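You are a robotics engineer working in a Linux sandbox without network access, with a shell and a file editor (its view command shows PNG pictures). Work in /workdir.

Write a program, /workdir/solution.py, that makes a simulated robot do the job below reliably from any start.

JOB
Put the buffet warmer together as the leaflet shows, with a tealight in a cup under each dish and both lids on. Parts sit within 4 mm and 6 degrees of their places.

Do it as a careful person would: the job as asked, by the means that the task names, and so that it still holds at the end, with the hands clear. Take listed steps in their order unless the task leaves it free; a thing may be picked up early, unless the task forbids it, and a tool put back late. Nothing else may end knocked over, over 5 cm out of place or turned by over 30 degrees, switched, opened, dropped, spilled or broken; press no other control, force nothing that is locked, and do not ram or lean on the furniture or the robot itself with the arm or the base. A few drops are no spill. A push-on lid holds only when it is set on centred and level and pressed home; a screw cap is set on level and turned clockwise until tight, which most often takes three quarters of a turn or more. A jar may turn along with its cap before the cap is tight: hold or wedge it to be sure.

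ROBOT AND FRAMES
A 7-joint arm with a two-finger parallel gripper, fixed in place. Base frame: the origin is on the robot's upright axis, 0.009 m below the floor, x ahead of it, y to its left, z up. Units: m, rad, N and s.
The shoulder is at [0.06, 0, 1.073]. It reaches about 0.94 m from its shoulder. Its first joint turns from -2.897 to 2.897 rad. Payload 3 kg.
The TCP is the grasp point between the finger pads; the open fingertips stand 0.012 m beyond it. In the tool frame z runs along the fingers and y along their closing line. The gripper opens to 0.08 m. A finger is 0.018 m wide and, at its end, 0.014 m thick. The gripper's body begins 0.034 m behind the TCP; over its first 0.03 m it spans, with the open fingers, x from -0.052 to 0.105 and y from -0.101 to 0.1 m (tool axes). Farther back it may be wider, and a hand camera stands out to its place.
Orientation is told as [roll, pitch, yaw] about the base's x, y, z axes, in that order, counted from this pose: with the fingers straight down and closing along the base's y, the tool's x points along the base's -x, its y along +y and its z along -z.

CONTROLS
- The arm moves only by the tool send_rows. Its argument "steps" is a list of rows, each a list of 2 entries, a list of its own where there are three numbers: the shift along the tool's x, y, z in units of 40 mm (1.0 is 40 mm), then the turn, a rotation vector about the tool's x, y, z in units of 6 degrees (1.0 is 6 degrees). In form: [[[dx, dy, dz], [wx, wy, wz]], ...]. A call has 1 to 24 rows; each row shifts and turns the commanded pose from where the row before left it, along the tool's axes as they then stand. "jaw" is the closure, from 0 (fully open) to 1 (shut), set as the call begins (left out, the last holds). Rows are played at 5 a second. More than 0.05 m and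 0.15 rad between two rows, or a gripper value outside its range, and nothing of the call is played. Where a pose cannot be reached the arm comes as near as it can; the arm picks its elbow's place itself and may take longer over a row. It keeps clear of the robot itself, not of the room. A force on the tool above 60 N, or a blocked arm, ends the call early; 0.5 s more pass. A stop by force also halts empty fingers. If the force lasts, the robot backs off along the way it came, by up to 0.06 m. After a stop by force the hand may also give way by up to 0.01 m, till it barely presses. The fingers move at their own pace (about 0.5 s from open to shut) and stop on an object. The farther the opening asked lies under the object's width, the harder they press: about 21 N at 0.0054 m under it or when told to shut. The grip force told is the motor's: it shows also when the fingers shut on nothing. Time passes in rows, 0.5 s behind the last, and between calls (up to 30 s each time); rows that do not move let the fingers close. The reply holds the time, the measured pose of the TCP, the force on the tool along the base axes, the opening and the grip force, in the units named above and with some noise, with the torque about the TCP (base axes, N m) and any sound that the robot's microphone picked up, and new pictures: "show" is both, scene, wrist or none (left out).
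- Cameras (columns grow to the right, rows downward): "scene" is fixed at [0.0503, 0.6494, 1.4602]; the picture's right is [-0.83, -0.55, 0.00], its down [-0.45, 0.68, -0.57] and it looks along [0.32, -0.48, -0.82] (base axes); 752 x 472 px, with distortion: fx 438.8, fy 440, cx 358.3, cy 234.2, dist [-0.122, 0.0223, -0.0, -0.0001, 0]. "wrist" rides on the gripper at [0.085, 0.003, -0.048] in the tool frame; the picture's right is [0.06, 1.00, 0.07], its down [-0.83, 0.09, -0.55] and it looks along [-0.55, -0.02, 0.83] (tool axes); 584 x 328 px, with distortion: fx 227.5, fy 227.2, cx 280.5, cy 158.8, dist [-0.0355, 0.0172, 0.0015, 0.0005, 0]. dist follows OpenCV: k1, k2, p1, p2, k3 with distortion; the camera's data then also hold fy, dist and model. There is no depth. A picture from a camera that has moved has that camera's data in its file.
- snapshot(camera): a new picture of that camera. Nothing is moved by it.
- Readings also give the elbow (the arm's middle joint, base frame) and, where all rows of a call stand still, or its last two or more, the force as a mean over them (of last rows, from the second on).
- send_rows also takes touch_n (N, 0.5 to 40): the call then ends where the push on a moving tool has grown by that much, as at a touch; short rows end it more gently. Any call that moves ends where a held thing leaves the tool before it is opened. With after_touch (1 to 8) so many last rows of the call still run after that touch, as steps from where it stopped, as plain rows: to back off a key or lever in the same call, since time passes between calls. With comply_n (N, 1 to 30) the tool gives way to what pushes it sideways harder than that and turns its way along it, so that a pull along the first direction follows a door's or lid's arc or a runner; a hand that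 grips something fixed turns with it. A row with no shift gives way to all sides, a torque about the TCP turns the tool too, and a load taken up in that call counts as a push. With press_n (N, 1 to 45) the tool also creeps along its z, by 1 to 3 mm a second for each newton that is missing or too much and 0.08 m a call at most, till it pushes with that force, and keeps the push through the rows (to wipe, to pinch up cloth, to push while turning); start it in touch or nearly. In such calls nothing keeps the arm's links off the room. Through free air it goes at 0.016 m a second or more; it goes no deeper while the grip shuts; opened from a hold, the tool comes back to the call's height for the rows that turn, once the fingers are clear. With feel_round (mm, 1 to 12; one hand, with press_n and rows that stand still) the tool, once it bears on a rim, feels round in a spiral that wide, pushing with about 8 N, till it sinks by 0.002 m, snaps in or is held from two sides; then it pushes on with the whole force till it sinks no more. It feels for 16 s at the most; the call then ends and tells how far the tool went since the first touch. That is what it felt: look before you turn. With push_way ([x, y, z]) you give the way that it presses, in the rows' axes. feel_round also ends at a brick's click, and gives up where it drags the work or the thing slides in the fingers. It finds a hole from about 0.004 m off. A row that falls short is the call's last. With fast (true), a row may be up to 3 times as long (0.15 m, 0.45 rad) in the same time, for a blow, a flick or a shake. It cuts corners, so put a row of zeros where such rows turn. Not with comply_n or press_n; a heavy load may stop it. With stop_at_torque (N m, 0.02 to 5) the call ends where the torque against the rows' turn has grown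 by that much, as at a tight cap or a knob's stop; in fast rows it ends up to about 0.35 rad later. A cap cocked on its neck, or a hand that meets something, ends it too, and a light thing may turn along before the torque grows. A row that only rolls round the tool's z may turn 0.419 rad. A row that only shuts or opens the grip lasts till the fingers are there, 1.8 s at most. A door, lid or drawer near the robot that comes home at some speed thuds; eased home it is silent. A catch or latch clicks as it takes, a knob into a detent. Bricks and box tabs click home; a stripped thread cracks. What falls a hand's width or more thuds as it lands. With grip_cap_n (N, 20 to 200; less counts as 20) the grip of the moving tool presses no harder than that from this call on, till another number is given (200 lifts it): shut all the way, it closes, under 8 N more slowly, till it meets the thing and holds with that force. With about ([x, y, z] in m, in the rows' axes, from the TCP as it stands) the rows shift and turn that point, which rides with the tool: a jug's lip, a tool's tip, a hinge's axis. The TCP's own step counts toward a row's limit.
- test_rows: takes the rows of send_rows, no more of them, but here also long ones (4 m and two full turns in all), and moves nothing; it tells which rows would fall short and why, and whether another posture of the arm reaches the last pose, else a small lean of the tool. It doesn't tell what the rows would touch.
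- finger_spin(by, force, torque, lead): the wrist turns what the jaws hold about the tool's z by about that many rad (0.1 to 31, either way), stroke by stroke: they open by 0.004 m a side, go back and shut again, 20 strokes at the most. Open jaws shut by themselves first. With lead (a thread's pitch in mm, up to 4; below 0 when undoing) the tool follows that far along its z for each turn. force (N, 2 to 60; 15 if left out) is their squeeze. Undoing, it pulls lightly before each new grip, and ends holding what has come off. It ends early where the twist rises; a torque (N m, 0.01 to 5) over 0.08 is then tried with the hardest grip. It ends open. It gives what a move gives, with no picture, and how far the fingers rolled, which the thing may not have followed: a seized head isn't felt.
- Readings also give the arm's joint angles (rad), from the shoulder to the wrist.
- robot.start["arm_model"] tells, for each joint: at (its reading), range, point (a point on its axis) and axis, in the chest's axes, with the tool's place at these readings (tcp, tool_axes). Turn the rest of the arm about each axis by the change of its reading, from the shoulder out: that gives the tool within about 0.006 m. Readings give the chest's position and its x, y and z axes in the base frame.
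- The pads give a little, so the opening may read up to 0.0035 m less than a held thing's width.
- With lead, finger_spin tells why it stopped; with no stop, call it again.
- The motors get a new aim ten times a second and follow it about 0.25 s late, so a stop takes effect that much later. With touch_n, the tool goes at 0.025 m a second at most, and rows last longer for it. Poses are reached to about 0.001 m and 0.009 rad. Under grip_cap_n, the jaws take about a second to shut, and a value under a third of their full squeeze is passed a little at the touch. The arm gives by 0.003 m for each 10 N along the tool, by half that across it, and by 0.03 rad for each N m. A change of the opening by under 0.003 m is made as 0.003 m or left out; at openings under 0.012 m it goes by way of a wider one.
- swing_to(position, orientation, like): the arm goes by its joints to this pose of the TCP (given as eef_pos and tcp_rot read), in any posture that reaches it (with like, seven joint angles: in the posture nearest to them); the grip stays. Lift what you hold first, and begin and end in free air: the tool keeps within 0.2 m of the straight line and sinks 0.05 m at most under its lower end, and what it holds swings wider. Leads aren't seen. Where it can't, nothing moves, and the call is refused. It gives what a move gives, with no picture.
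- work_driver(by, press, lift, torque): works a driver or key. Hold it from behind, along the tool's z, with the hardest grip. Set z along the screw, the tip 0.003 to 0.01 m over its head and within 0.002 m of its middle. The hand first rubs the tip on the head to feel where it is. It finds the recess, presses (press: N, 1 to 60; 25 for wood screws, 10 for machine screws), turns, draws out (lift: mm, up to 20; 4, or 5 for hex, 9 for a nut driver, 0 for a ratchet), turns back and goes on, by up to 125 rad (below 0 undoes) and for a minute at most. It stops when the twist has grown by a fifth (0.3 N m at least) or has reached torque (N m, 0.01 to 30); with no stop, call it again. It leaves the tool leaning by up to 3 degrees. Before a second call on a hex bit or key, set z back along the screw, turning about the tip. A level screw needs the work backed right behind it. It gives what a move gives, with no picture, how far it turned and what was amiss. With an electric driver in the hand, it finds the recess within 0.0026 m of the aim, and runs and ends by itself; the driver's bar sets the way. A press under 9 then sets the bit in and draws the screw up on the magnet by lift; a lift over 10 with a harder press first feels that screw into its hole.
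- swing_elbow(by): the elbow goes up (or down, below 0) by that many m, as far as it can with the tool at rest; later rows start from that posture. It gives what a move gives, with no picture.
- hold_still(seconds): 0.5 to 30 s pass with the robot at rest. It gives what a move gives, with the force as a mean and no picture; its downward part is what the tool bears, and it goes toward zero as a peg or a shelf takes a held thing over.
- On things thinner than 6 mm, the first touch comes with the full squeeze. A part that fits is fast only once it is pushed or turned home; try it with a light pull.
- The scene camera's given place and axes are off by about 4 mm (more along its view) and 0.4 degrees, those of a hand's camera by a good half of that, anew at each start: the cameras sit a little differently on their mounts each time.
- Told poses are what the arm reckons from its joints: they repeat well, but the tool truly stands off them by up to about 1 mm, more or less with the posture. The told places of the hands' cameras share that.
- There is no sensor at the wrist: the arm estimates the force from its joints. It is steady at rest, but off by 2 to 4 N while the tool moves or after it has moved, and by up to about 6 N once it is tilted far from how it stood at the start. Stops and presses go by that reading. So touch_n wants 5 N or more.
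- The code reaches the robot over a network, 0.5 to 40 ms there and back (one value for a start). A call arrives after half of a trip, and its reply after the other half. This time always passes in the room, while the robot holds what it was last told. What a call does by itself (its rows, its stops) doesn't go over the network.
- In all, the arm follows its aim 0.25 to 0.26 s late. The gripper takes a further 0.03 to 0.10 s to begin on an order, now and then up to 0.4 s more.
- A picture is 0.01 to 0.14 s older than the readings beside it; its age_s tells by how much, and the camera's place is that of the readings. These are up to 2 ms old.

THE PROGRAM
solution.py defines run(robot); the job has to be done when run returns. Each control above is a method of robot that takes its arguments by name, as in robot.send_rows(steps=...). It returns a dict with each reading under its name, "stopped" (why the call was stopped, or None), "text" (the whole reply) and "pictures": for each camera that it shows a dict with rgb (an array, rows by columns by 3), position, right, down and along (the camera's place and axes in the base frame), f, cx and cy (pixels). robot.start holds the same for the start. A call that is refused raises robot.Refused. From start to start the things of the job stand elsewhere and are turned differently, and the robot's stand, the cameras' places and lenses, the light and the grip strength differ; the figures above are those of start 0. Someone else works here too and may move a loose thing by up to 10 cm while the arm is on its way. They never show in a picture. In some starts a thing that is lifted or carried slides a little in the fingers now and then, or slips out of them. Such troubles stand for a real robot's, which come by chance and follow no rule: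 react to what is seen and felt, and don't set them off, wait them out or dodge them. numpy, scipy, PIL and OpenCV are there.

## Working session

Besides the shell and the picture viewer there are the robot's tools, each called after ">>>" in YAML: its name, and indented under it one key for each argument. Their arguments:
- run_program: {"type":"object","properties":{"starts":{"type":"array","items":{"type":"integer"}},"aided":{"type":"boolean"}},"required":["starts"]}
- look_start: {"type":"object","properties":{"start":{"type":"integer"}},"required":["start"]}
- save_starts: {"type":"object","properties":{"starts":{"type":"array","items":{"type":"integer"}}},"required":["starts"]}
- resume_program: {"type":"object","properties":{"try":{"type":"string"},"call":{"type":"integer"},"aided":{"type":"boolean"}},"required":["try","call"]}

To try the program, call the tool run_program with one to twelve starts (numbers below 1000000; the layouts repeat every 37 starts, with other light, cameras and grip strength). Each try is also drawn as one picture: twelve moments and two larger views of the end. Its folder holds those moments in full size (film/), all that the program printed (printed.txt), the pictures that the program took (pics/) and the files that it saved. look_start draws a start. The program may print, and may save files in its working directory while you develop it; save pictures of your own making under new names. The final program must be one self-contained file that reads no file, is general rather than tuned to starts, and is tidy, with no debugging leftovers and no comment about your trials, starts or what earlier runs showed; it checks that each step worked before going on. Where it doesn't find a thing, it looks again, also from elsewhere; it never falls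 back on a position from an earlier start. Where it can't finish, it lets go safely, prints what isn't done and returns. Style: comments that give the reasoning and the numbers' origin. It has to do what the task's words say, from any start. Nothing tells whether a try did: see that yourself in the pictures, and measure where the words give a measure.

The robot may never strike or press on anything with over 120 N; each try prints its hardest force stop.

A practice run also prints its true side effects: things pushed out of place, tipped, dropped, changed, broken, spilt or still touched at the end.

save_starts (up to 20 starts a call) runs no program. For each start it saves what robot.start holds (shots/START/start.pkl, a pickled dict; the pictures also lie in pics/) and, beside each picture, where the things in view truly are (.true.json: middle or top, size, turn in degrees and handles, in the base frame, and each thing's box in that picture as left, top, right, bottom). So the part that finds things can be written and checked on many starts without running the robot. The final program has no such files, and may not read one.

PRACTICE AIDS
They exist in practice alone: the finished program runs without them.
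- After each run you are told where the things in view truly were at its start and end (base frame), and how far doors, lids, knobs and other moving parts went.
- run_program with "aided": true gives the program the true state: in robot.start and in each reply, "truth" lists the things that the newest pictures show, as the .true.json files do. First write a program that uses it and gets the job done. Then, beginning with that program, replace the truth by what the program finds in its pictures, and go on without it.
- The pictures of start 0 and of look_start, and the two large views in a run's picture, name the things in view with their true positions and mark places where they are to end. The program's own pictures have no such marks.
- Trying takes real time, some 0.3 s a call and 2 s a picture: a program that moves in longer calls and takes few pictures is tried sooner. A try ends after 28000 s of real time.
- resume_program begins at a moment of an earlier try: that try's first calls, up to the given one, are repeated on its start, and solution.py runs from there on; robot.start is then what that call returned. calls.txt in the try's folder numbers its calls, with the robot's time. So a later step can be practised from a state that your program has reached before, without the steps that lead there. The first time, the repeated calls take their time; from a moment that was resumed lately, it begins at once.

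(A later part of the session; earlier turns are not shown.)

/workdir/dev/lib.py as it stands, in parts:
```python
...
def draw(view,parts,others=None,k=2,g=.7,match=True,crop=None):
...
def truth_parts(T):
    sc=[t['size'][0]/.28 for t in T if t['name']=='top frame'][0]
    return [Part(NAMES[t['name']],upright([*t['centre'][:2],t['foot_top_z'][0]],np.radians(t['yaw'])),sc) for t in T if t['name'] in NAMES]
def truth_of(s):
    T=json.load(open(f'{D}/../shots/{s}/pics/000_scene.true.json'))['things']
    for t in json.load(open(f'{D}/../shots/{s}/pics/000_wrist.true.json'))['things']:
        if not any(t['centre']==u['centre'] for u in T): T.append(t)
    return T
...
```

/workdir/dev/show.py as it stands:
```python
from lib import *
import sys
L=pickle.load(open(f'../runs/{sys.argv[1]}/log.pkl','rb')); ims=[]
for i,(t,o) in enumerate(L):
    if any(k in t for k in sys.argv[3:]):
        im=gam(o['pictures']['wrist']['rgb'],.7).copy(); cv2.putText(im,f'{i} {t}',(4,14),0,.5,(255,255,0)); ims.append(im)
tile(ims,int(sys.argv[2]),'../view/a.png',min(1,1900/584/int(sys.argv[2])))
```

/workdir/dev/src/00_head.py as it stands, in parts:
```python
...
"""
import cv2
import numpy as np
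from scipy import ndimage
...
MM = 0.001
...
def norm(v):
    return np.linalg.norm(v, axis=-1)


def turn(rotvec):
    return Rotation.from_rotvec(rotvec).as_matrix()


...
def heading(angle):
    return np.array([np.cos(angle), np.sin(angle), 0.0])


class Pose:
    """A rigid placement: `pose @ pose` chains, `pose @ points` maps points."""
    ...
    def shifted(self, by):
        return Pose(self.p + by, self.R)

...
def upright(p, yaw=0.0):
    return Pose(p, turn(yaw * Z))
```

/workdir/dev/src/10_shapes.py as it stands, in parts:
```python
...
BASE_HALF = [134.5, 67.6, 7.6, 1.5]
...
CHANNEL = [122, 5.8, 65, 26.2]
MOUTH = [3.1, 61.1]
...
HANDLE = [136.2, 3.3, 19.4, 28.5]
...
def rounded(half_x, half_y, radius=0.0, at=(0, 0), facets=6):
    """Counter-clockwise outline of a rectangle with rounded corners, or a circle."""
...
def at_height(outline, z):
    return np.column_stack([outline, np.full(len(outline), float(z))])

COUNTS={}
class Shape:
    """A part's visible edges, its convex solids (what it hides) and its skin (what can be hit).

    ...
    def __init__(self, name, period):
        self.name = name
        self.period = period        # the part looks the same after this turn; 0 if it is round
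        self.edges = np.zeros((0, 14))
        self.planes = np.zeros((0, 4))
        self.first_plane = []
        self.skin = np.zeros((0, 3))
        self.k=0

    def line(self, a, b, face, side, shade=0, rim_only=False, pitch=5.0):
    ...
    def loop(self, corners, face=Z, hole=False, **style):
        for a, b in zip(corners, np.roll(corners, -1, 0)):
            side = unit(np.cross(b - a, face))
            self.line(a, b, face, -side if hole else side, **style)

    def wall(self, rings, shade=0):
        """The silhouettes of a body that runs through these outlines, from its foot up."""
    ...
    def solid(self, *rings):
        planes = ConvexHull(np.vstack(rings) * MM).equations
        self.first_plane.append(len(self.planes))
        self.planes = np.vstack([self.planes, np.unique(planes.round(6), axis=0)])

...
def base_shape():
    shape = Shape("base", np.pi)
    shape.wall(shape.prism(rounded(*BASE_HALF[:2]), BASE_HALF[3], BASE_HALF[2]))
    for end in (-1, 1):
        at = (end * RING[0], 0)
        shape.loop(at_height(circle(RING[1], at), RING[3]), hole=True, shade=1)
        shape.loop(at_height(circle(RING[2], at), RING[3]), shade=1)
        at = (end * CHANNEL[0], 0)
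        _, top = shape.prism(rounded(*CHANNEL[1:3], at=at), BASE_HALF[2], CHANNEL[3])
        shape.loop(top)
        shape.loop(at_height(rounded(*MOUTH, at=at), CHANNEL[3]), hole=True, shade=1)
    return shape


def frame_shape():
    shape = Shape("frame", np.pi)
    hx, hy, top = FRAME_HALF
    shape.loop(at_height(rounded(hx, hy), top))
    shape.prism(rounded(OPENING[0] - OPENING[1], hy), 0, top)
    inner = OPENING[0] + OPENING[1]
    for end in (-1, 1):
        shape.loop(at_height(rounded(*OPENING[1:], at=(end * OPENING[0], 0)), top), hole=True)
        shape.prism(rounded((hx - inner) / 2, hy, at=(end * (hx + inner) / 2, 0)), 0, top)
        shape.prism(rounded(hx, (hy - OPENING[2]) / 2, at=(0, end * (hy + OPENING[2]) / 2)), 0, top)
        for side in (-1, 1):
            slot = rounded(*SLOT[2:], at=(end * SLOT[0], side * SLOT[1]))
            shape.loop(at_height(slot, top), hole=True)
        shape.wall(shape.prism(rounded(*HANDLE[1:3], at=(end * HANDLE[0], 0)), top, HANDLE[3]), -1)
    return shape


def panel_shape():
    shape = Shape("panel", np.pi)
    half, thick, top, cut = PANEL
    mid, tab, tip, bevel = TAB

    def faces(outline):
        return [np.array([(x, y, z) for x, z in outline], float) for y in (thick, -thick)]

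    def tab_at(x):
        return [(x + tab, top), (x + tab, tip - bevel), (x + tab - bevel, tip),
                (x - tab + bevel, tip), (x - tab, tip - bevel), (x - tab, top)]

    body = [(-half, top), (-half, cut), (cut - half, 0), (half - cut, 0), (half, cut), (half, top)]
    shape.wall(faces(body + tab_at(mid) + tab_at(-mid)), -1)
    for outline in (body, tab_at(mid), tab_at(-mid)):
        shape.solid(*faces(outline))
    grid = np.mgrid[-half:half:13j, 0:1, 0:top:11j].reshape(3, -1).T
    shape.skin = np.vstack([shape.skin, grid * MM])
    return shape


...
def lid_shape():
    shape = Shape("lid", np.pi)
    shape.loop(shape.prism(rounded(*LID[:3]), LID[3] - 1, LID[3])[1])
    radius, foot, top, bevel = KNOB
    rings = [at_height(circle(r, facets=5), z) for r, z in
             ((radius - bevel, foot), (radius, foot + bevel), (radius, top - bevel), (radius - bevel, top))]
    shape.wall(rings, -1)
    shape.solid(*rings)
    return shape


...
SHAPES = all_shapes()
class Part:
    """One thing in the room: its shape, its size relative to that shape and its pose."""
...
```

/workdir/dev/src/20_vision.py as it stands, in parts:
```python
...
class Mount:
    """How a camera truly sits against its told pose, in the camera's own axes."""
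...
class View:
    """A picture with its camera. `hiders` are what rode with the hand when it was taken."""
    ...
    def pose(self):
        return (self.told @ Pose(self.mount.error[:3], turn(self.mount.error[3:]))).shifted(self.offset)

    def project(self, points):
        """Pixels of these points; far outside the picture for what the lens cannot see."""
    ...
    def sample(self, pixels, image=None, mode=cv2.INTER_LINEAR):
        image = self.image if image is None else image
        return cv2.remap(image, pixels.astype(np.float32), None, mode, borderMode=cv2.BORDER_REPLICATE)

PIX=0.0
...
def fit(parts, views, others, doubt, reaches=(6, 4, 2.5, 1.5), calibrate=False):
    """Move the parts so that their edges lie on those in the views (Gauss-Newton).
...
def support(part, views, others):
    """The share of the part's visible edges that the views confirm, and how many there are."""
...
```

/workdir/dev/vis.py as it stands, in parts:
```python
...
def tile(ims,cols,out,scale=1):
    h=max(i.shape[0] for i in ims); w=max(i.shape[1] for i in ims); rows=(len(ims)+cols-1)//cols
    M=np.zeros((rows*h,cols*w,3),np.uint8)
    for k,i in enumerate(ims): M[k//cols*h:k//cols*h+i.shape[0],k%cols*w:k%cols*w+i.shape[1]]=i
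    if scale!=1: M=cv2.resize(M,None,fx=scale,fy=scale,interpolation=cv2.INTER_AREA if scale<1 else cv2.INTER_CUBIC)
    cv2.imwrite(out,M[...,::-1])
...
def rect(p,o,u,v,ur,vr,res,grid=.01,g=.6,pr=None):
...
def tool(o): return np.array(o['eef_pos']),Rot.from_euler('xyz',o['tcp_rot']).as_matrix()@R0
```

>>> run_program:
  starts: [9,0]
  aided: true

```text
start 9: the program ran to its end; ended at 648 s after 219 calls; force stops 0; side effects: none; picture: runs/008_start9/film.png
truly, at the start (base frame, m): warmer base middle [0.567, 0.477, 0.75], turned -49.0 degrees; top frame middle [0.435, 0.37, 0.752], turned 124.0 degrees; side panel middle [0.724, 0.281, 0.798], turned 133.0 degrees; burner cup middle [0.577, 0.235, 0.752], turned 41.0 degrees; tealight middle [0.682, 0.085, 0.749], turned 30.0 degrees; small steel dish middle [0.236, 0.55, 0.769], turned 71.0 degrees; small steel lid middle [0.145, 0.682, 0.761], turned -171.0 degrees; side panel middle [0.748, 0.314, 0.798], turned 133.0 degrees; burner cup middle [0.661, 0.16, 0.752], turned 144.0 degrees; tealight middle [0.634, 0.267, 0.756], turned 79.0 degrees; small steel dish middle [0.364, 0.65, 0.769], turned -21.0 degrees; small steel lid middle [0.267, 0.769, 0.761], turned 103.0 degrees; serving board middle [0.274, 0.66, 0.741], turned -57.0 degrees
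truly, at the end (base frame, m): warmer base middle [0.567, 0.477, 0.75], turned -49.0 degrees; top frame middle [0.435, 0.369, 0.752], turned 124.0 degrees; side panel middle [0.724, 0.281, 0.798], turned 133.0 degrees; burner cup middle [0.577, 0.231, 0.752], turned 39.0 degrees; tealight middle [0.683, 0.085, 0.749], turned 30.0 degrees; small steel dish middle [0.234, 0.548, 0.769], turned 71.0 degrees; small steel lid middle [0.146, 0.682, 0.761], turned -172.0 degrees; side panel middle [0.748, 0.314, 0.798], turned 133.0 degrees; burner cup middle [0.661, 0.16, 0.752], turned 144.0 degrees; tealight middle [0.634, 0.267, 0.756], turned 79.0 degrees; small steel dish middle [0.364, 0.65, 0.769], turned -21.0 degrees; small steel lid middle [0.267, 0.769, 0.761], turned 103.0 degrees; slotted board middle [0.677, 0.248, 0.749], turned -47.0 degrees; buffet warmer leaflet middle [0.838, 0.563, 0.87], turned -61.0 degrees
cup20 [-0.3, -0.1, 7.4] t0 w45.9 f17| [0.0, 0.4, 6.6] t1 w45.9 f17| [-0.7, -0.2, 7.4] t0 w45.8 f16| [0.3, 0.5, 7.6] t0 w45.6 f16| [0.3, 1.0, 67.1] t0 w61.7 f0|
cup60 [1.1, -0.2, 6.5] t0 w45.1 f59| [1.1, -0.4, 7.0] t0 w45.1 f59| [0.2, 0.2, 7.5] t0 w45.1 f59| [0.6, -0.1, 7.4] t0 w45.1 f59| [1.2, 1.0, 67.1] t0 w62.2 f0|
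cuppos [-0.5, -0.1, 5.9] t0 w45.4 f36| [-0.7, -0.6, 6.6] t0 w45.4 f35| [-1.2, -0.5, 6.3] t1 w45.4 f35| [-0.8, -0.1, 6.4] t0 w45.4 f36| [-1.7, -1.7, 67.1] t0 w62.4 f0|
cupwall [-0.4, -20.7, 8.7] t0 w4.2 f59| [0.1, -20.0, 9.2] t1 w4.2 f59| [0.2, -20.0, 8.6] t1 w4.1 f58| [-0.3, -20.3, 8.9] t1 w4.1 f60| [1.3, -18.9, 70.2] t0 w16.2 f0|
light20 [0.0, 0.3, 10.8] t0 w35.7 f16| [0.6, 0.3, 10.5] t0 w35.7 f16| [1.0, 0.2, 13.4] t0 w35.6 f18| [1.1, -0.1, 12.9] t0 w35.6 f17| [-0.3, -1.2, 71.2] t0 w52.5 f0|
lid [-0.6, 0.5, 11.4] t0 w21.3 f59| [-1.2, 0.4, 10.9] t1 w21.3 f59| [-0.8, -0.1, 11.4] t0 w21.3 f59| [-0.2, 0.0, 11.1] t0 w21.3 f59| [-1.4, 0.6, 71.3] t0 w40.3 f0|
dish [0.3, 45.6, 24.5] t1 w12.2 f59| [0.5, 43.9, 26.1] t4 w11.9 f59| [0.1, 44.2, 27.0] t5 w11.8 f59| [0.6, 42.8, 27.4] t6 w11.8 f59| [1.4, 45.2, 83.7] t0 w29.8 f0|
dishtip [0.5, 46.4, 30.7] t0 w11.8 f59| [0.8, 45.5, 31.2] t1 w11.6 f59| [1.4, 45.4, 31.4] t1 w11.5 f59| [1.2, 45.1, 31.7] t2 w11.5 f58| [1.4, 49.2, 86.2] t0 w29.5 f0|
bar [0.2, -0.5, -2.8] t0 w22.0 f59| [0.3, 0.4, -2.0] t0 w22.0 f59| [-0.1, 0.4, -2.8] t0 w22.0 f59| [0.2, -0.5, -2.8] t0 w22.0 f59| [0.7, -0.6, 56.2] t0 w40.0 f0|
handle [0.3, 130.9, 3.5] t0 w7.8 f59| [1.2, 131.4, 3.7] t0 w7.8 f59| [0.9, 131.3, 4.5] t0 w7.8 f59| [1.1, 131.4, 4.5] t0 w7.8 f59| [-0.3, 131.8, 61.8] t0 w19.7 f0|

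start 0: the program ran to its end; ended at 646 s after 217 calls; force stops 0; side effects: none; picture: runs/008_start0/film.png
truly, at the start (base frame, m): warmer base middle [0.691, 0.434, 0.763], turned -55.0 degrees; top frame middle [0.548, 0.332, 0.764], turned -49.0 degrees; side panel middle [0.82, 0.205, 0.811], turned 123.0 degrees; burner cup middle [0.689, 0.145, 0.765], turned -16.0 degrees; tealight middle [0.762, 0.184, 0.769], turned -140.0 degrees; small steel dish middle [0.407, 0.769, 0.782], turned 46.0 degrees; small steel lid middle [0.326, 0.633, 0.773], turned 140.0 degrees; side panel middle [0.835, 0.227, 0.811], turned 122.0 degrees; burner cup middle [0.727, 0.095, 0.765], turned -95.0 degrees; tealight middle [0.809, 0.119, 0.769], turned 62.0 degrees; small steel dish middle [0.513, 0.647, 0.782], turned -108.0 degrees; small steel lid middle [0.424, 0.534, 0.773], turned -12.0 degrees
truly, at the end (base frame, m): warmer base middle [0.691, 0.434, 0.763], turned -55.0 degrees; top frame middle [0.548, 0.333, 0.764], turned -49.0 degrees; side panel middle [0.82, 0.205, 0.811], turned 123.0 degrees; burner cup middle [0.689, 0.147, 0.765], turned -15.0 degrees; tealight middle [0.761, 0.185, 0.769], turned -140.0 degrees; small steel dish middle [0.407, 0.769, 0.782], turned 46.0 degrees; small steel lid middle [0.326, 0.633, 0.773], turned 140.0 degrees; side panel middle [0.835, 0.227, 0.811], turned 122.0 degrees; burner cup middle [0.727, 0.095, 0.765], turned -95.0 degrees; tealight middle [0.809, 0.119, 0.769], turned 62.0 degrees; small steel dish middle [0.514, 0.643, 0.782], turned -108.0 degrees; small steel lid middle [0.424, 0.535, 0.773], turned -14.0 degrees; slotted board middle [0.778, 0.178, 0.761], turned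 -57.0 degrees
cup20 [-0.7, -0.6, 6.5] t0 w46.4 f22| [-0.3, -0.7, 5.9] t0 w46.4 f21| [-0.6, -0.5, 8.3] t1 w46.0 f20| [-0.2, -0.5, 7.7] t0 w46.0 f20| [-0.8, -0.6, 66.0] t0 w62.0 f0|
cup60 [-0.8, -0.8, 6.8] t0 w46.4 f22| [0.2, -0.5, 6.0] t1 w46.4 f20| [-0.6, -0.5, 6.9] t0 w46.4 f21| [-0.0, -0.2, 6.5] t0 w46.4 f21| [-0.6, -1.0, 66.1] t0 w62.4 f0|
cuppos [-0.1, -0.6, 6.1] t0 w46.4 f20| [0.5, -0.6, 5.5] t1 w46.4 f20| [0.8, -0.4, 5.5] t0 w46.4 f20| [0.5, -1.1, 6.2] t0 w46.4 f20| [0.1, -1.4, 65.6] t0 w62.4 f0|
cupwall [-0.6, -21.2, 9.4] t0 w4.6 f21| [-0.3, -21.4, 9.1] t0 w4.6 f21| [-0.9, -21.1, 8.6] t0 w4.6 f21| [-0.5, -21.4, 9.1] t0 w4.6 f21| [-0.9, -20.8, 68.8] t0 w15.6 f0|
light20 [1.1, 0.2, 11.3] t0 w36.6 f21| [0.4, 0.6, 11.2] t1 w36.6 f21| [0.5, 0.4, 10.9] t0 w36.6 f21| [1.0, 0.8, 10.9] t1 w36.6 f21| [-0.3, 1.7, 71.2] t0 w51.6 f0|
lid [-0.2, 0.5, 12.2] t0 w22.6 f21| [0.0, 1.1, 12.1] t1 w22.6 f21| [0.6, 1.0, 11.6] t1 w22.6 f21| [0.1, 0.9, 13.1] t1 w22.6 f20| [-1.3, 0.9, 69.0] t0 w39.6 f0|
dish [-0.9, 46.6, 24.5] t0 w13.6 f21| [-0.7, 45.1, 27.9] t6 w12.8 f20| [-0.8, 44.9, 28.1] t6 w12.8 f20| [-0.6, 44.9, 28.7] t6 w12.8 f22| [-2.6, 48.7, 78.6] t0 w30.0 f0|
dishtip [-0.8, 47.4, 30.8] t0 w12.8 f21| [-0.9, 46.5, 32.1] t1 w12.8 f21| [-0.6, 46.1, 33.6] t3 w12.6 f21| [-1.1, 45.7, 34.8] t4 w12.6 f21| [-0.9, 47.2, 89.8] t0 w29.8 f0|
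bar [-0.7, 0.8, -2.5] t0 w23.2 f21| [-0.2, -0.2, -3.0] t0 w23.2 f21| [-0.9, 0.6, -2.3] t0 w23.2 f21| [-1.0, 0.6, -2.6] t0 w23.2 f22| [-1.3, -0.0, 57.3] t0 w40.0 f0|
handle [1.2, 135.4, 3.2] t0 w8.0 f21| [1.6, 135.4, 4.5] t0 w8.0 f21| [1.4, 136.0, 4.6] t0 w8.0 f22| [1.3, 135.2, 5.2] t1 w8.0 f21| [0.0, 135.1, 62.7] t0 w19.8 f0|
```

```bash
cd /workdir/dev; cat > t2.py <<'E'
from lib import *
ref=pickle.load(open('ref.pkl','rb')); ims=[]
for s,i in ((7,-1),(7,-2),(4,-1)):
    L=pickle.load(open(f'../runs/006_start{s}/log.pkl','rb'))
    o=L[i][1]; p=o['pictures']['wrist']; P,R=tool(o); T=Pose(P,R); m=Mount(1,1); m.error=ref[f'006_start{s}'][0]
    v=View(p,m)
    ims.append(rect(p,T@[.009,0,0],R[:,1],R[:,2],(-.08,.08),(-.045,.02),.00016,.005,pr=v.project))
tile(ims,1,'../view/a.png')
E
python3 t2.py; python3 show.py 008_start0 4 dish lid handle; cp ../view/a.png ../view/b.png; python3 t2.py
```

```text
(no output)
```

View /workdir/view/a.png

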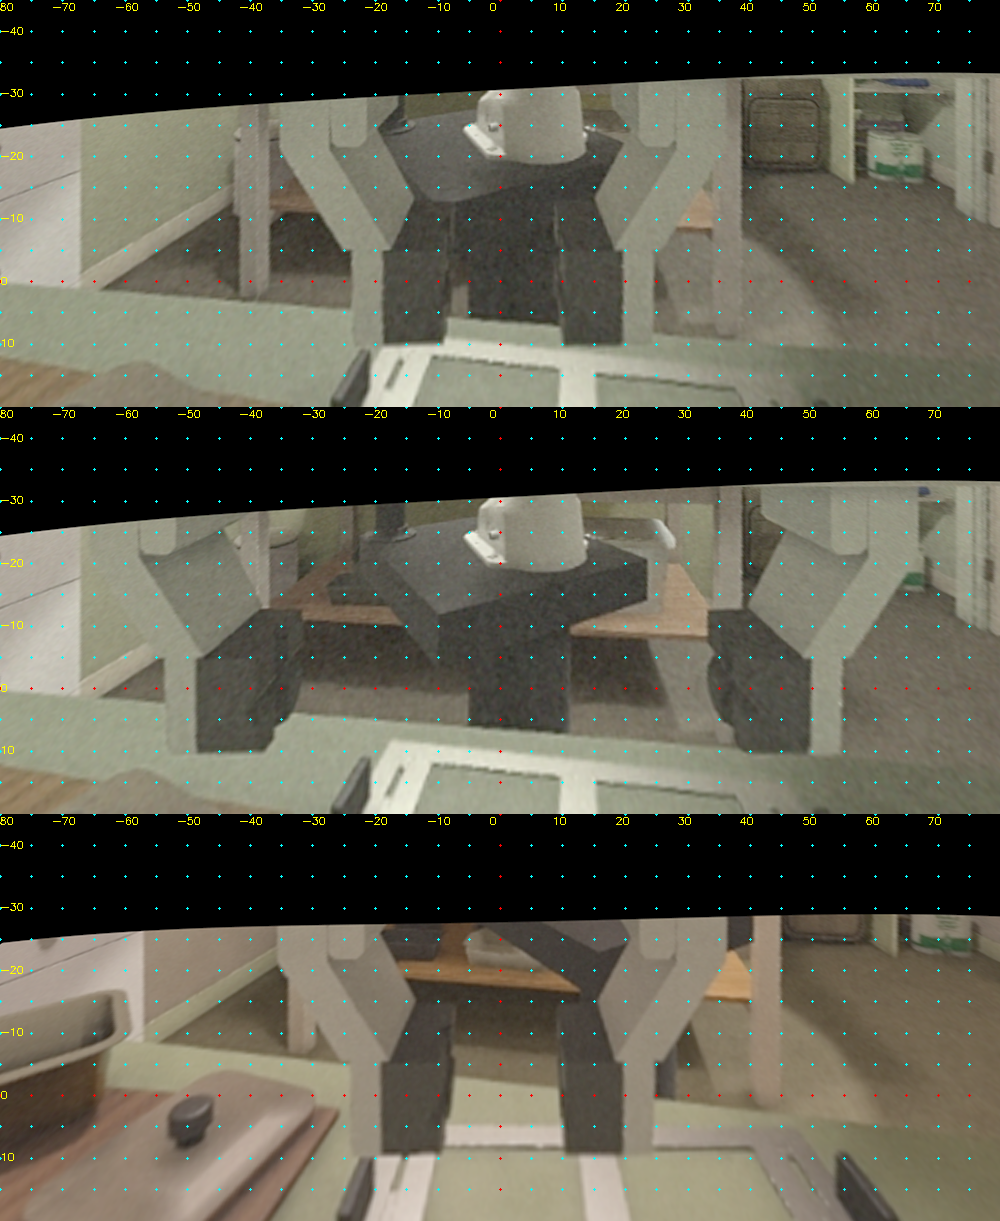

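View /workdir/view/b.png

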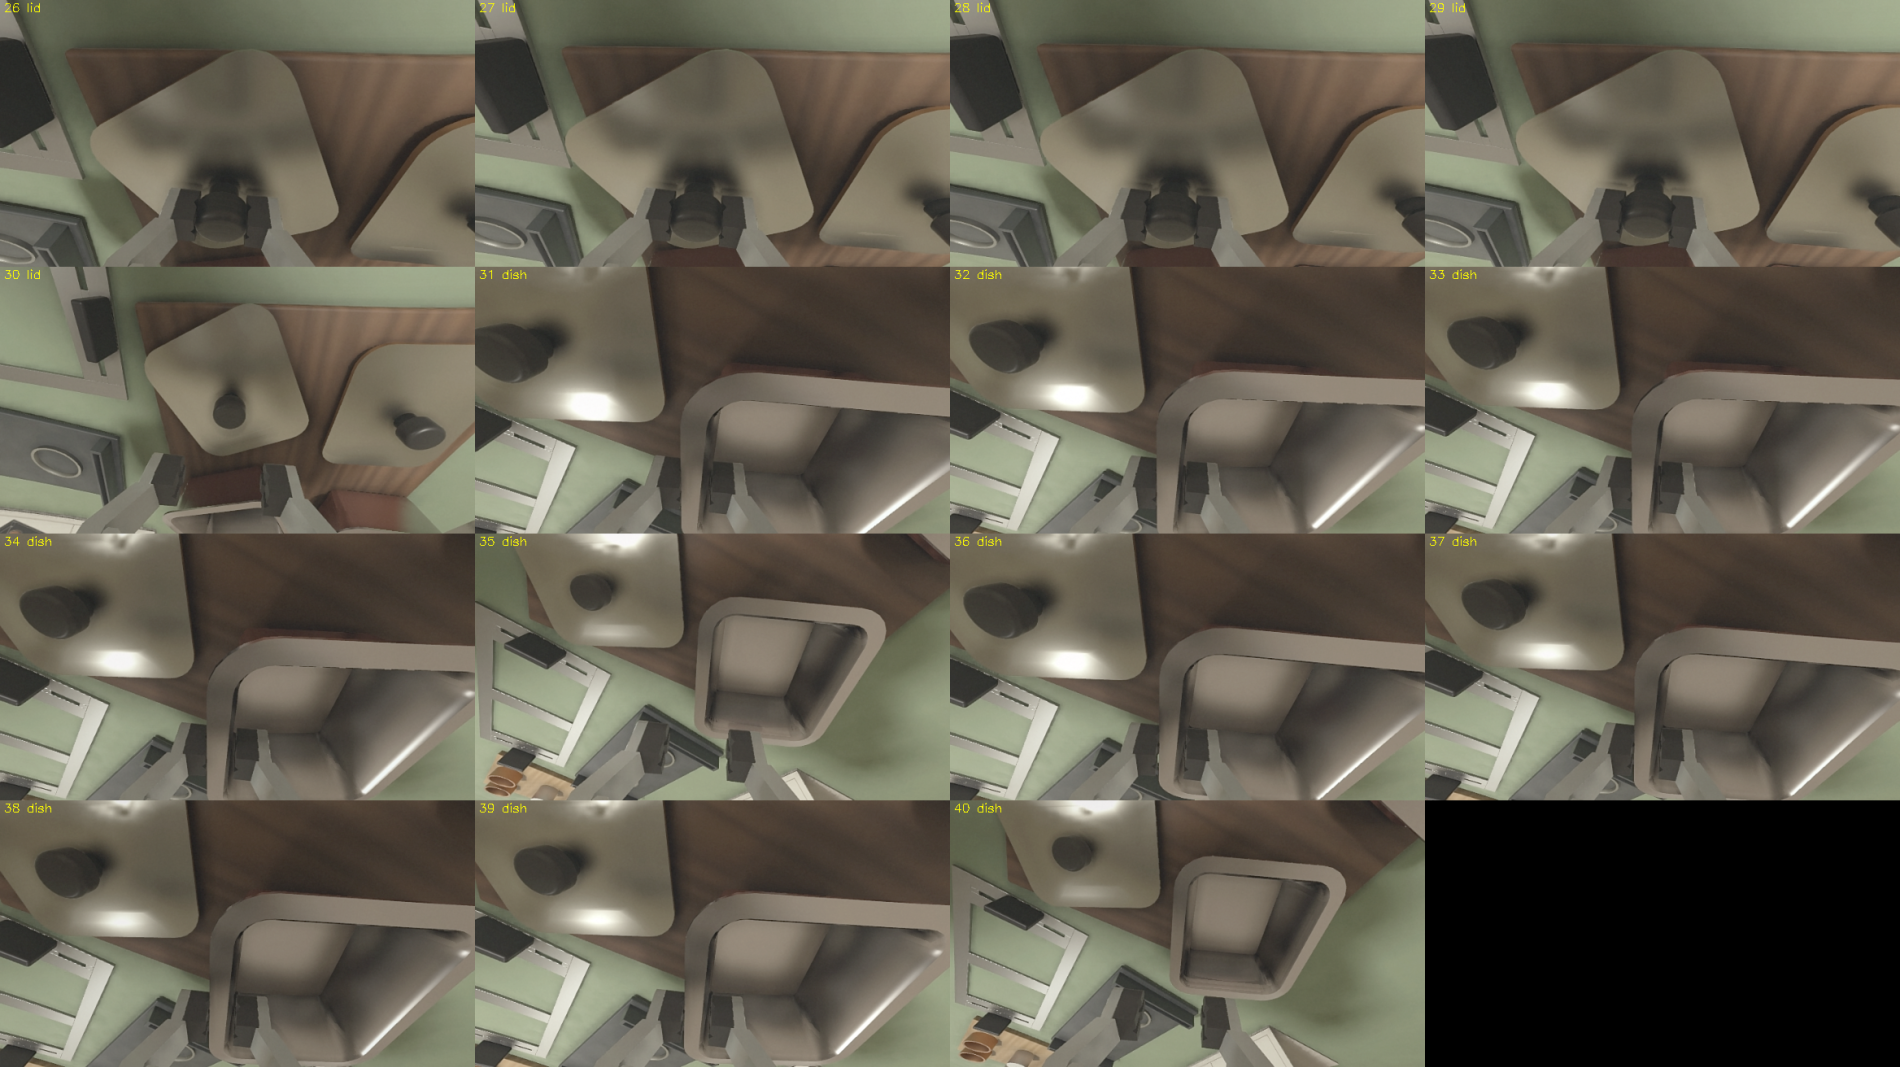

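```bash
cd /workdir/dev; python3 - <<'E'
s=open('src/10_shapes.py').read()
s=s.replace("        self.skin = np.zeros((0, 3))\n","        self.skin = np.zeros((0, 3))\n        self.dark = np.zeros((0, 3))    # points on its black paint\n")
s=s.replace("""        shape.loop(at_height(rounded(*MOUTH, at=at), CHANNEL[3]), hole=True, shade=1)
""","""        shape.loop(at_height(rounded(*MOUTH, at=at), CHANNEL[3]), hole=True, shade=1)
    shape.dark = lattice((-105, -57, 0, 57, 105), (-50, 0, 50), BASE_HALF[2])
""")
s=s.replace("""top, HANDLE[3]), -1)
""","""top, HANDLE[3]), -1)
    shape.dark = lattice((-HANDLE[0], HANDLE[0]), (-12, 0, 12), HANDLE[3] * 0.6)
""")
s=s.replace("""    grid = np.mgrid[-half:half:13j, 0:1, 0:top:11j].reshape(3, -1).T
    shape.skin = np.vstack([shape.skin, grid * MM])
""","""    shape.skin = np.vstack([shape.skin, lattice(np.linspace(-half, half, 13), 0, np.linspace(0, top, 11))])
    shape.dark = np.vstack([lattice((-52, -26, 0, 26, 52), 0, (30, 62, 90)), lattice((-mid, mid), 0, top + 5)])
""")
s=s.replace("""    shape.wall(rings, -1)
    shape.solid(*rings)
""","""    shape.wall(rings, -1)
    shape.solid(*rings)
    shape.dark = lattice((-5, 5), (-5, 5), top - 3)
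""")
s=s.replace("\nCOUNTS={}\n",'''

def lattice(xs, ys, zs):
    return np.stack(np.meshgrid(xs, ys, zs), -1).reshape(-1, 3) * MM

COUNTS={}
''')
open('src/10_shapes.py','w').write(s)
s=open('src/00_head.py').read()
s=s.replace("import cv2\n","from functools import cached_property\n\nimport cv2\n")
open('src/00_head.py','w').write(s)
s=open('src/20_vision.py').read()
s=s.replace(" + PIX\n","\n").replace("\nPIX=0.0\n",'''
    @cached_property
    def cues(self):
        """For each pixel: the edge through it (a complex number at twice its angle) and darkness."""
        slope = (cv2.Sobel(self.image, -1, 1, 0) + 1j * cv2.Sobel(self.image, -1, 0, 1)) / 4
        light = self.image[..., 0]
        edge = np.sum(slope ** 2, -1) / (light + 30) ** 2
        # Faint and strong edges count alike, down to twice the grain's slope of about 0.015.
        edge /= cv2.GaussianBlur(np.abs(edge), (0, 0), 1.5) + 0.03 ** 2
        dark = np.clip(2 - 2.5 * self.rgb.max(-1) / np.percentile(self.rgb.max(-1), 70), -0.5, 0.5)
        return cv2.GaussianBlur(np.dstack([edge.real, edge.imag, dark]).astype(np.float32), (0, 0), 1.1)
''')
open('src/20_vision.py','w').write(s)
E
cat > src/30_search.py <<'E'
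# --------------------------------------------------------------- searching

class Volume:
    """What several views say about the space over a rectangle, in level layers of square cells.

    An edge that truly lies in a layer falls on the same cells from every view and adds up;
    edges at other heights are smeared out.
    """

    def __init__(self, views, middle, half, cell=3 * MM):
        self.views, self.middle, self.cell = views, middle, cell
        xs, ys = (np.arange(-h, h, cell) for h in half)
        self.grid = middle @ np.dstack([*np.meshgrid(xs, ys), np.zeros((len(ys), len(xs)))])
        self.layers = {}

    def layer(self, k):
        if k not in self.layers:
            total, seen = 0, 0
            for view in self.views:
                pixels = view.project(self.grid + k * self.cell * Z).astype(np.float32)
                cues = view.sample(pixels, view.cues)
                edge = cues[..., 0] + 1j * cues[..., 1]
                # A slope s in the picture is the slope a*s + b*conj(s) in the layer.
                by_y, by_x = np.gradient(pixels[..., 0] + 1j * pixels[..., 1])
                a, b = by_x.conj() + 1j * by_y.conj(), by_x + 1j * by_y
                level = a * a * edge + 2 * a * b * np.abs(edge) + b * b * edge.conj()
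                level *= np.abs(edge) / (np.abs(level) + 1e-9)
                inside = view.inside(pixels)
                total += np.stack([level.real, level.imag, cues[..., 2]]) * inside
                seen += inside.astype(np.float32)
            self.layers[k] = total / (seen + 0.5)
        return self.layers[k]

    def template(self, shape, scale, R):
        """Cells (counted from under the part's middle), cues and weights that a part turned by R shows."""
        R = self.middle.R.T @ R
        edges, skin = shape.edges, shape.skin @ R.T * scale
        foot = np.r_[skin[:, :2].mean(0), skin[:, 2].min()]
        upper = (np.abs(edges[:, 3:6] @ R[2]) < 0.6) & ((edges[:, 6:9] + edges[:, 9:12]) @ R[2] > 0.3)
        edges = edges[upper][::max(1, upper.sum() // 48)]
        along = edges[:, 3:6] @ (R[0] + 1j * R[1])
        weight = -along ** 2 / np.abs(along) ** 2 / len(edges)
        for cue, points, weights in ((0, edges[:, :3], weight.real), (1, edges[:, :3], weight.imag),
                                     (2, shape.dark, np.full(len(shape.dark), 0.4 / max(1, len(shape.dark))))):
            for cell, w in zip(np.rint((points @ R.T * scale - foot) / self.cell).astype(int), weights):
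                if abs(w) * len(edges) > 0.2:
                    yield cell, cue, w

    def candidates(self, name, scale, turns, heights, count):
        """The best places for a part whose lowest point is at one of these heights over the middle."""
        shape, (rows, columns) = SHAPES[name], self.grid.shape[:2]
        best = np.full((rows, columns), -1, np.float32)
        choice = np.zeros((rows, columns, 2), int)
        for t, R in enumerate(turns):
            terms = [(dz, cue, w, np.s_[max(0, -dy):rows - max(0, dy), max(0, -dx):columns - max(0, dx)],
                      np.s_[max(0, dy):rows - max(0, -dy), max(0, dx):columns - max(0, -dx)])
                     for (dx, dy, dz), cue, w in self.template(shape, scale, R)]
            for k in np.unique(np.rint(np.array(heights) / self.cell).astype(int)):
                score = np.zeros_like(best)
                for dz, cue, w, to, source in terms:
                    cv2.scaleAdd(self.layer(k + dz)[cue][source], w, score[to], score[to])
                choice[score > best] = t, k
                np.maximum(best, score, out=best)
        peaks = np.argwhere(best == ndimage.maximum_filter(best, 7))
        found = []
        for row, column in peaks[np.argsort(-best[tuple(peaks.T)])[:count]]:
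            t, k = choice[row, column]
            skin = shape.skin @ turns[t].T * scale
            foot = np.r_[skin[:, :2].mean(0), skin[:, 2].min()]
            found.append(Part(name, Pose(self.grid[row, column] + k * self.cell * Z - foot, turns[t]), scale))
            found[-1].score=best[row,column]
        return found


def stances(name, leans=(0,), cell=3 * MM):
    """Turns of a part, so closely spaced that its outline is never more than a cell off."""
    shape = SHAPES[name]
    step = 1.5 * cell / norm(shape.skin[:, :2]).max()
    yaws = np.arange(0, shape.period, step) if shape.period else [0]
    tilts = [lean * heading(way) for lean in leans
             for way in np.linspace(0, 2 * np.pi, 8 if lean else 1, endpoint=False)]
    return [turn(tilt) @ turn(yaw * Z) for tilt in tilts for yaw in yaws]


E
cat > t3.py <<'E'
from lib import *
import time
for s in range(20):
    st=pickle.load(open(f'../shots/{s}/start.pkl','rb')); T=[p for p in truth_parts(truth_of(s)) if p.name=='base'][0]
    t=time.time(); v=View(st['pictures']['scene'],Mount(.005,.007))
    vol=Volume([v],upright((.4,0,.74)),(.65,1.0),5*MM)
    C=vol.candidates('base',.96,stances('base',cell=5*MM),(-.04,-.02,0,.02,.04),4); t=time.time()-t
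    out=[]
    for c in C:
        fit([c],[v],[],[.01,.01,.03,.001,.001,.05]); out.append('%.2f/%.2f(%d,%d)'%(c.score,support(c,[v],[])[0],norm((c.pose.p-T.pose.p)[:2])*1000,(c.pose.p-T.pose.p)[2]*1000))
    print(s,'%.1fs'%t,*out)
E
python3 t3.py
```

```text
0 0.7s 0.70/0.91(17,25) 0.38/0.38(685,21) 0.38/0.40(671,30) 0.38/0.36(687,-50)
1 0.7s 0.65/0.86(20,-17) 0.62/0.84(15,-14) 0.62/0.85(24,-20) 0.56/0.86(28,-22)
2 0.7s 0.68/0.92(5,22) 0.39/0.40(61,-36) 0.37/0.43(92,-66) 0.32/0.36(63,30)
3 0.7s 0.68/0.91(15,18) 0.36/0.29(319,-48) 0.35/0.31(493,-10) 0.35/0.32(513,-11)
4 0.7s 0.50/0.70(3,2) 0.31/0.26(212,42) 0.30/0.43(189,-39) 0.29/0.31(412,-18)
5 0.7s 0.71/0.92(2,-8) 0.36/0.36(256,34) 0.34/0.41(43,-5) 0.33/0.30(59,-40)
6 0.7s 0.66/0.92(7,-10) 0.40/0.35(71,19) 0.40/0.35(57,37) 0.38/0.45(156,-59)
7 0.7s 0.66/0.95(18,-19) 0.42/0.43(80,5) 0.41/0.36(307,29) 0.39/0.41(232,-6)
8 0.7s 0.64/0.89(7,-6) 0.35/0.32(239,9) 0.35/0.35(212,35) 0.33/0.31(95,-22)
9 0.7s 0.66/0.94(6,9) 0.42/0.32(88,38) 0.40/0.35(87,-7) 0.38/0.32(56,-17)
10 0.7s 0.68/0.91(15,-24) 0.42/0.49(330,-45) 0.39/0.42(253,-50) 0.38/0.29(221,-6)
11 0.7s 0.68/0.67(17,44) 0.43/0.40(1321,-1) 0.43/0.39(1357,-19) 0.41/0.42(1397,-21)
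12 0.7s 0.68/0.77(9,26) 0.40/0.36(1476,-34) 0.39/0.29(1390,32) 0.39/0.40(1515,-54)
13 0.7s 0.66/0.91(32,-11) 0.65/0.90(28,-8) 0.62/0.90(36,-13) 0.59/0.83(17,0)
14 0.7s 0.69/0.89(7,10) 0.36/0.38(434,-53) 0.33/0.44(877,-54) 0.33/0.44(871,-48)
15 0.7s 0.70/0.93(30,-27) 0.69/0.92(33,-29) 0.68/0.93(27,-25) 0.57/0.92(23,-22)
16 0.7s 0.68/0.89(4,3) 0.37/0.24(246,-25) 0.35/0.31(128,30) 0.32/0.37(836,43)
17 0.7s 0.65/0.90(5,-11) 0.41/0.46(42,-7) 0.39/0.42(73,34) 0.38/0.44(75,4)
18 0.7s 0.68/0.86(5,10) 0.36/0.40(84,7) 0.33/0.35(67,-5) 0.33/0.39(1190,-39)
19 0.7s 0.64/0.85(44,-18) 0.63/0.85(41,-16) 0.62/0.86(48,-20) 0.61/0.84(37,-13)
```

```bash
cd /workdir/dev; cat > t4.py <<'E'
from lib import *
import time
for s in (0,3,4,7,8,10):
    L=pickle.load(open(f'../runs/006_start{s}/log.pkl','rb')); T=truth_parts(truth_of(s)); m=Mount(.003,.005)
    V=[View(o['pictures']['wrist'],m) for t,o in L[1:] if t=='survey']
    b=[p for p in T if p.name=='base'][0]; B=Part('base',b.pose.shifted([.003,-.002,.004]),.96)
    fit([B],V,[B],[.02,.02,.02,.001,.001,.05],(12,8,6,4,3,2,1.5),True); print(s,'base',(B.pose.p-b.pose.p)*1000,B.scale,b.scale,m.error*1000,support(B,V,[B]))
    vol=Volume(V,upright(B.pose.p,B.pose.yaw),(.66,.33)); known=[B]
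    for n,h in (('frame',(0,)),('panel',(.008,)),('dish',(0,.004,.008)),('lid',(0,.004,.008,.011)),('tealight',(0,.004,.008)),('cup',(0,.004,.008))):
        t=time.time(); C=vol.candidates(n,B.scale,stances(n,(0,.3) if n in('cup','tealight') else (0,)),h,5); t=time.time()-t; out=[]
        for c in C:
            fit([c],V,known,[.004,.004,.004,.05,.05,.05],(4,3,2,1.5)); d=min(norm(c.pose.p-q.pose.p) for q in T if q.name==n)
            out.append('%.2f/%.2f(%.1f)'%(c.score,support(c,V,known)[0],d*1000))
            if d<.004 and not any(norm(k.pose.p-c.pose.p)<.01 for k in known): known.append(c)
        print('  ',n,'%.1fs'%t,*out)
E
python3 t4.py
```

```text
0 base [ 0.4985 -0.5464  0.6938] 0.9923326311572295 0.9928571428571429 [-0.628   1.6172  3.0817  0.1823  1.3221  0.6112] (np.float64(0.9019229004710168), np.float64(3430.910067823977))
   frame 0.6s 0.86/0.94(1.0) 0.50/0.18(17.9) 0.48/0.24(177.1) 0.45/0.11(37.9) 0.35/0.17(143.7)
   panel 0.8s 0.63/0.73(0.3) 0.57/0.78(0.9) 0.34/0.25(291.6) 0.34/0.18(260.2) 0.34/0.28(323.0)
   dish 0.5s 0.75/0.74(0.8) 0.71/0.87(0.4) 0.29/0.34(491.1) 0.26/0.43(186.9) 0.25/0.29(101.3)
   lid 1.2s 0.74/0.86(0.8) 0.66/0.92(0.7) 0.45/0.38(231.4) 0.44/0.27(341.0) 0.44/0.24(228.8)
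   tealight 0.2s 0.83/0.92(0.8) 0.77/0.94(0.6) 0.58/0.43(88.0) 0.46/0.33(84.8) 0.36/0.21(489.3)
   cup 0.2s 0.65/0.56(333.0) 0.63/0.60(243.2) 0.60/0.69(3.8) 0.60/0.68(2.9) 0.48/0.34(81.8)
3 base [0.3765 0.0585 0.1922] 0.9956864751653014 0.9964285714285714 [-0.9267 -1.7172 -0.469   3.9032  0.3897  4.3783] (np.float64(0.855265961312566), np.float64(3382.382796306224))
   frame 0.6s 0.85/0.91(0.7) 0.46/0.39(184.0) 0.38/0.22(198.9) 0.34/0.30(411.8) 0.32/0.21(234.4)
   panel 0.7s 0.56/0.73(0.5) 0.48/0.68(0.8) 0.35/0.44(292.6) 0.35/0.30(226.3) 0.34/0.32(251.1)
   dish 0.5s 0.72/0.72(0.8) 0.62/0.81(1.1) 0.31/0.39(27.7) 0.31/0.31(517.9) 0.27/0.38(36.0)
   lid 1.0s 0.63/0.84(0.5) 0.48/0.73(189.2) 0.45/0.23(262.8) 0.44/0.41(346.6) 0.43/0.32(245.9)
   tealight 0.1s 0.93/0.78(1.3) 0.82/0.81(0.8) 0.52/0.50(160.0) 0.51/0.35(66.4) 0.34/0.39(196.3)
   cup 0.1s 0.73/0.86(1.0) 0.67/0.58(326.6) 0.66/0.60(224.0) 0.65/0.59(4.6) 0.51/0.26(158.4)
4 base [-1.0351  0.3667  0.7022] 0.980233147784989 0.9785714285714285 [ 1.1348  4.0024 -1.6155 -1.6565 -1.8028 -0.2748] (np.float64(0.9116384234351093), np.float64(3310.501289550161))
   frame 0.6s 0.80/0.88(1.9) 0.53/0.25(181.8) 0.47/0.27(185.0) 0.41/0.31(354.6) 0.37/0.10(37.4)
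   panel 0.7s 0.55/0.66(0.7) 0.50/0.68(1.0) 0.38/0.18(239.2) 0.37/0.19(260.7) 0.35/0.63(852.7)
   dish 0.5s 0.80/0.83(2.2) 0.73/0.78(1.4) 0.28/0.51(219.7) 0.28/0.32(498.3) 0.27/0.33(98.0)
   lid 1.0s 0.80/0.88(2.3) 0.66/0.82(1.8) 0.52/0.74(139.5) 0.48/0.38(168.9) 0.44/0.73(152.5)
   tealight 0.2s 0.84/0.89(1.5) 0.81/0.92(0.9) 0.62/0.43(99.4) 0.41/0.49(141.4) 0.36/0.13(464.6)
   cup 0.1s 0.68/0.69(2.8) 0.67/0.84(1.3) 0.65/0.54(314.5) 0.64/0.55(226.2) 0.53/0.28(143.1)
7 base [ 0.451  -0.1738  0.7368] 0.9365243084488413 0.9357142857142856 [-2.0191 -0.6696  2.0915  0.8737  1.298   4.1173] (np.float64(0.9182846251024368), np.float64(3222.746240654452))
   frame 0.6s 0.81/0.92(1.4) 0.48/0.38(186.3) 0.43/0.28(186.2) 0.37/0.27(32.3) 0.33/0.45(425.0)
   panel 0.7s 0.54/0.80(1.4) 0.51/0.84(1.0) 0.34/0.22(53.4) 0.27/0.23(592.4) 0.27/0.21(624.6)
   dish 0.5s 0.70/0.78(1.3) 0.61/0.79(1.3) 0.24/0.41(104.6) 0.22/0.46(59.8) 0.22/0.35(143.4)
   lid 1.0s 0.83/0.90(1.4) 0.78/0.92(1.2) 0.51/0.82(148.3) 0.45/0.70(170.3) 0.44/0.52(183.0)
   tealight 0.1s 0.94/0.91(2.1) 0.87/0.88(0.7) 0.57/0.49(82.9) 0.46/0.43(76.5) 0.38/0.50(265.3)
   cup 0.0s 0.64/0.72(1.6) 0.64/0.68(1.8) 0.64/0.61(281.7) 0.61/0.69(197.0) 0.56/0.43(83.4)
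8 base [ 0.6453 -0.1371 -0.1616] 0.9257253439954299 0.9249999999999999 [ 0.5878  0.9735  5.3694 -0.7127  4.4429 -4.0437] (np.float64(0.8986291905459186), np.float64(3441.115468089866))
   frame 0.6s 0.84/0.95(0.4) 0.48/0.32(185.4) 0.34/0.28(477.0) 0.33/0.36(390.4) 0.32/0.31(384.6)
   panel 0.6s 0.60/0.74(0.5) 0.52/0.78(0.5) 0.41/0.18(296.5) 0.40/0.15(289.5) 0.38/0.19(282.5)
   dish 0.5s 0.73/0.78(0.7) 0.61/0.78(1.0) 0.25/0.31(108.9) 0.24/0.31(96.9) 0.24/0.30(957.4)
   lid 1.0s 0.80/0.88(0.9) 0.70/0.90(5.3) 0.49/0.90(152.5) 0.48/0.61(178.9) 0.47/0.56(168.7)
   tealight 0.1s 0.74/0.80(0.7) 0.65/0.73(0.4) 0.36/0.38(330.7) 0.36/0.48(147.6) 0.35/0.39(467.2)
   cup 0.0s 0.63/0.87(0.7) 0.62/0.80(0.9) 0.61/0.58(426.1) 0.58/0.55(326.3) 0.38/0.30(85.9)
10 base [-0.5046  1.6736  0.2198] 0.9397843322125102 0.9285714285714285 [-0.1986 -0.8263 -0.7507  0.4032 -4.5029  1.652 ] (np.float64(0.7165294442419546), np.float64(3495.1443418293597))
   frame 0.6s 0.79/0.73(2.3) 0.47/0.22(162.7) 0.33/0.26(490.6) 0.33/0.30(417.5) 0.32/0.25(184.1)
   panel 0.7s 0.51/0.76(2.3) 0.47/0.78(2.6) 0.34/0.20(27.3) 0.34/0.24(257.1) 0.33/0.45(851.0)
   dish 0.5s 0.74/0.72(2.6) 0.64/0.61(2.8) 0.30/0.35(466.1) 0.30/0.36(189.7) 0.24/0.36(88.5)
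   lid 1.0s 0.74/0.80(3.2) 0.70/0.65(2.4) 0.48/0.68(187.4) 0.46/0.37(289.2) 0.46/0.33(180.8)
   tealight 0.1s 0.78/0.81(2.4) 0.76/0.87(2.9) 0.57/0.39(74.2) 0.50/0.44(139.2) 0.41/0.41(234.9)
   cup 0.1s 0.70/0.63(270.9) 0.69/0.65(173.3) 0.66/0.77(3.1) 0.65/0.80(2.3) 0.44/0.29(82.2)
```

```bash
cd /workdir/dev; cat ../runs/006_start10/printed.txt | cut -c1-200; cat > t2.py <<'E'
from lib import *
s=10
L=pickle.load(open(f'../runs/006_start{s}/log.pkl','rb')); T=truth_parts(truth_of(s)); m=Mount(.003,.005)
V=[View(o['pictures']['wrist'],m) for t,o in L[1:] if t=='survey']
print({k:v for k,v in L[1][1]['pictures']['wrist'].items() if k!='rgb'})
b=[p for p in T if p.name=='base'][0]
fit(T,V,T,[.002,.002,.002,.001,.001,.05],(12,8,6,4,3,2,1.5),True); print(b.scale,m.error*1000)
print([round(support(b,[v],T)[0],2) for v in V],[o['pictures']['wrist']['age_s'] for t,o in L[1:]])
print(L[1][1]['chest axes'])
tile([draw(v,T,k=1.15) for v in V],3,'../view/b.png')
E
python3 t2.py
```

```text
0 None [-0.3  0.3  0.7] [ 0.815  0.702  0.51   1.253 -0.339  1.269  1.965] [1.16 0.64 0.   1.26 0.   1.24 1.8 ]
0 None [ 0.4  0.2 -0.5] [ 0.349  0.328  0.36   2.012 -0.152  0.829  1.805] [0.69 0.3  0.   2.02 0.   0.82 1.7 ]
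0 None [-0.1 -0.6 -0.9] [ 0.51   0.126  0.728  2.089 -0.106  0.958  0.731] [ 1.22  0.1   0.    2.08 -0.    0.96  0.66]
0 None [-0.9 -0.8  0.3] [ 0.183 -0.269  0.403  2.482  0.133  0.915 -0.065] [ 0.59 -0.25  0.    2.48  0.    0.91  0.03]
0 None [-0.4  0.6 -0.9] [ 0.229  0.26   0.316  2.396 -0.346  0.211  0.291] None
0 None [ 0.8 -0.   1. ] [-0.251 -0.003  0.237  2.208  0.005  0.934 -0.578] [-0.01 -0.    0.    2.21  0.    0.93 -0.57]
0 None [-1.  -0.4 -0.9] [-0.25   0.506  0.358  1.524 -0.192  1.15  -1.976] [ 0.04  0.48  0.    1.53  0.    1.13 -2.09]
0 None [-0.9 -0.1 -0.2] [ 0.019  0.346  0.49   2.014 -0.215  0.827 -1.504] [ 0.49  0.31  0.    2.01 -0.    0.82 -1.64]
0 None [-0.2 -0.3  0.3] [-0.045  0.101  0.534  2.534 -0.138  0.173 -1.518] None
0 None [ 0.5  0.1 -1.1] [-0.087  0.452  0.754  1.957 -0.394  0.885 -2.684] [ 0.61  0.33  0.    1.97  0.    0.83 -2.94]
{'position': array([0.284 , 0.7278, 1.0695]), 'right': array([ 0.6042,  0.7954, -0.048 ]), 'down': array([ 0.7062, -0.5066,  0.4946]), 'along': array([ 0.3691, -0.3327, -0.8678]), 'f': 231.5, 'cx': 278.7, 'cy': 173.8, 'fy': 232.5, 'dist': array([-0.0293,  0.0012, -0.0004,  0.0012,  0.    ]), 'model': 'radial', 'age_s': 0.05}
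0.9284090413901926 [-0.4694 -1.0111  0.1273  0.1379 -4.1312  3.262 ]
[np.float64(0.73), np.float64(0.89), np.float64(0.87), np.float64(0.94), np.float64(0.79), np.float64(0.87), np.float64(0.76), np.float64(0.94), np.float64(0.95), np.float64(0.93)] [0.05, 0.042, 0.037, 0.019, 0.042, 0.024, 0.019, 0.043, 0.021, 0.049, 0.027]
[[1.0, 0.0001, 0.0], [-0.0001, 1.0, 0.0], [0.0, 0.0, 1.0]]
```

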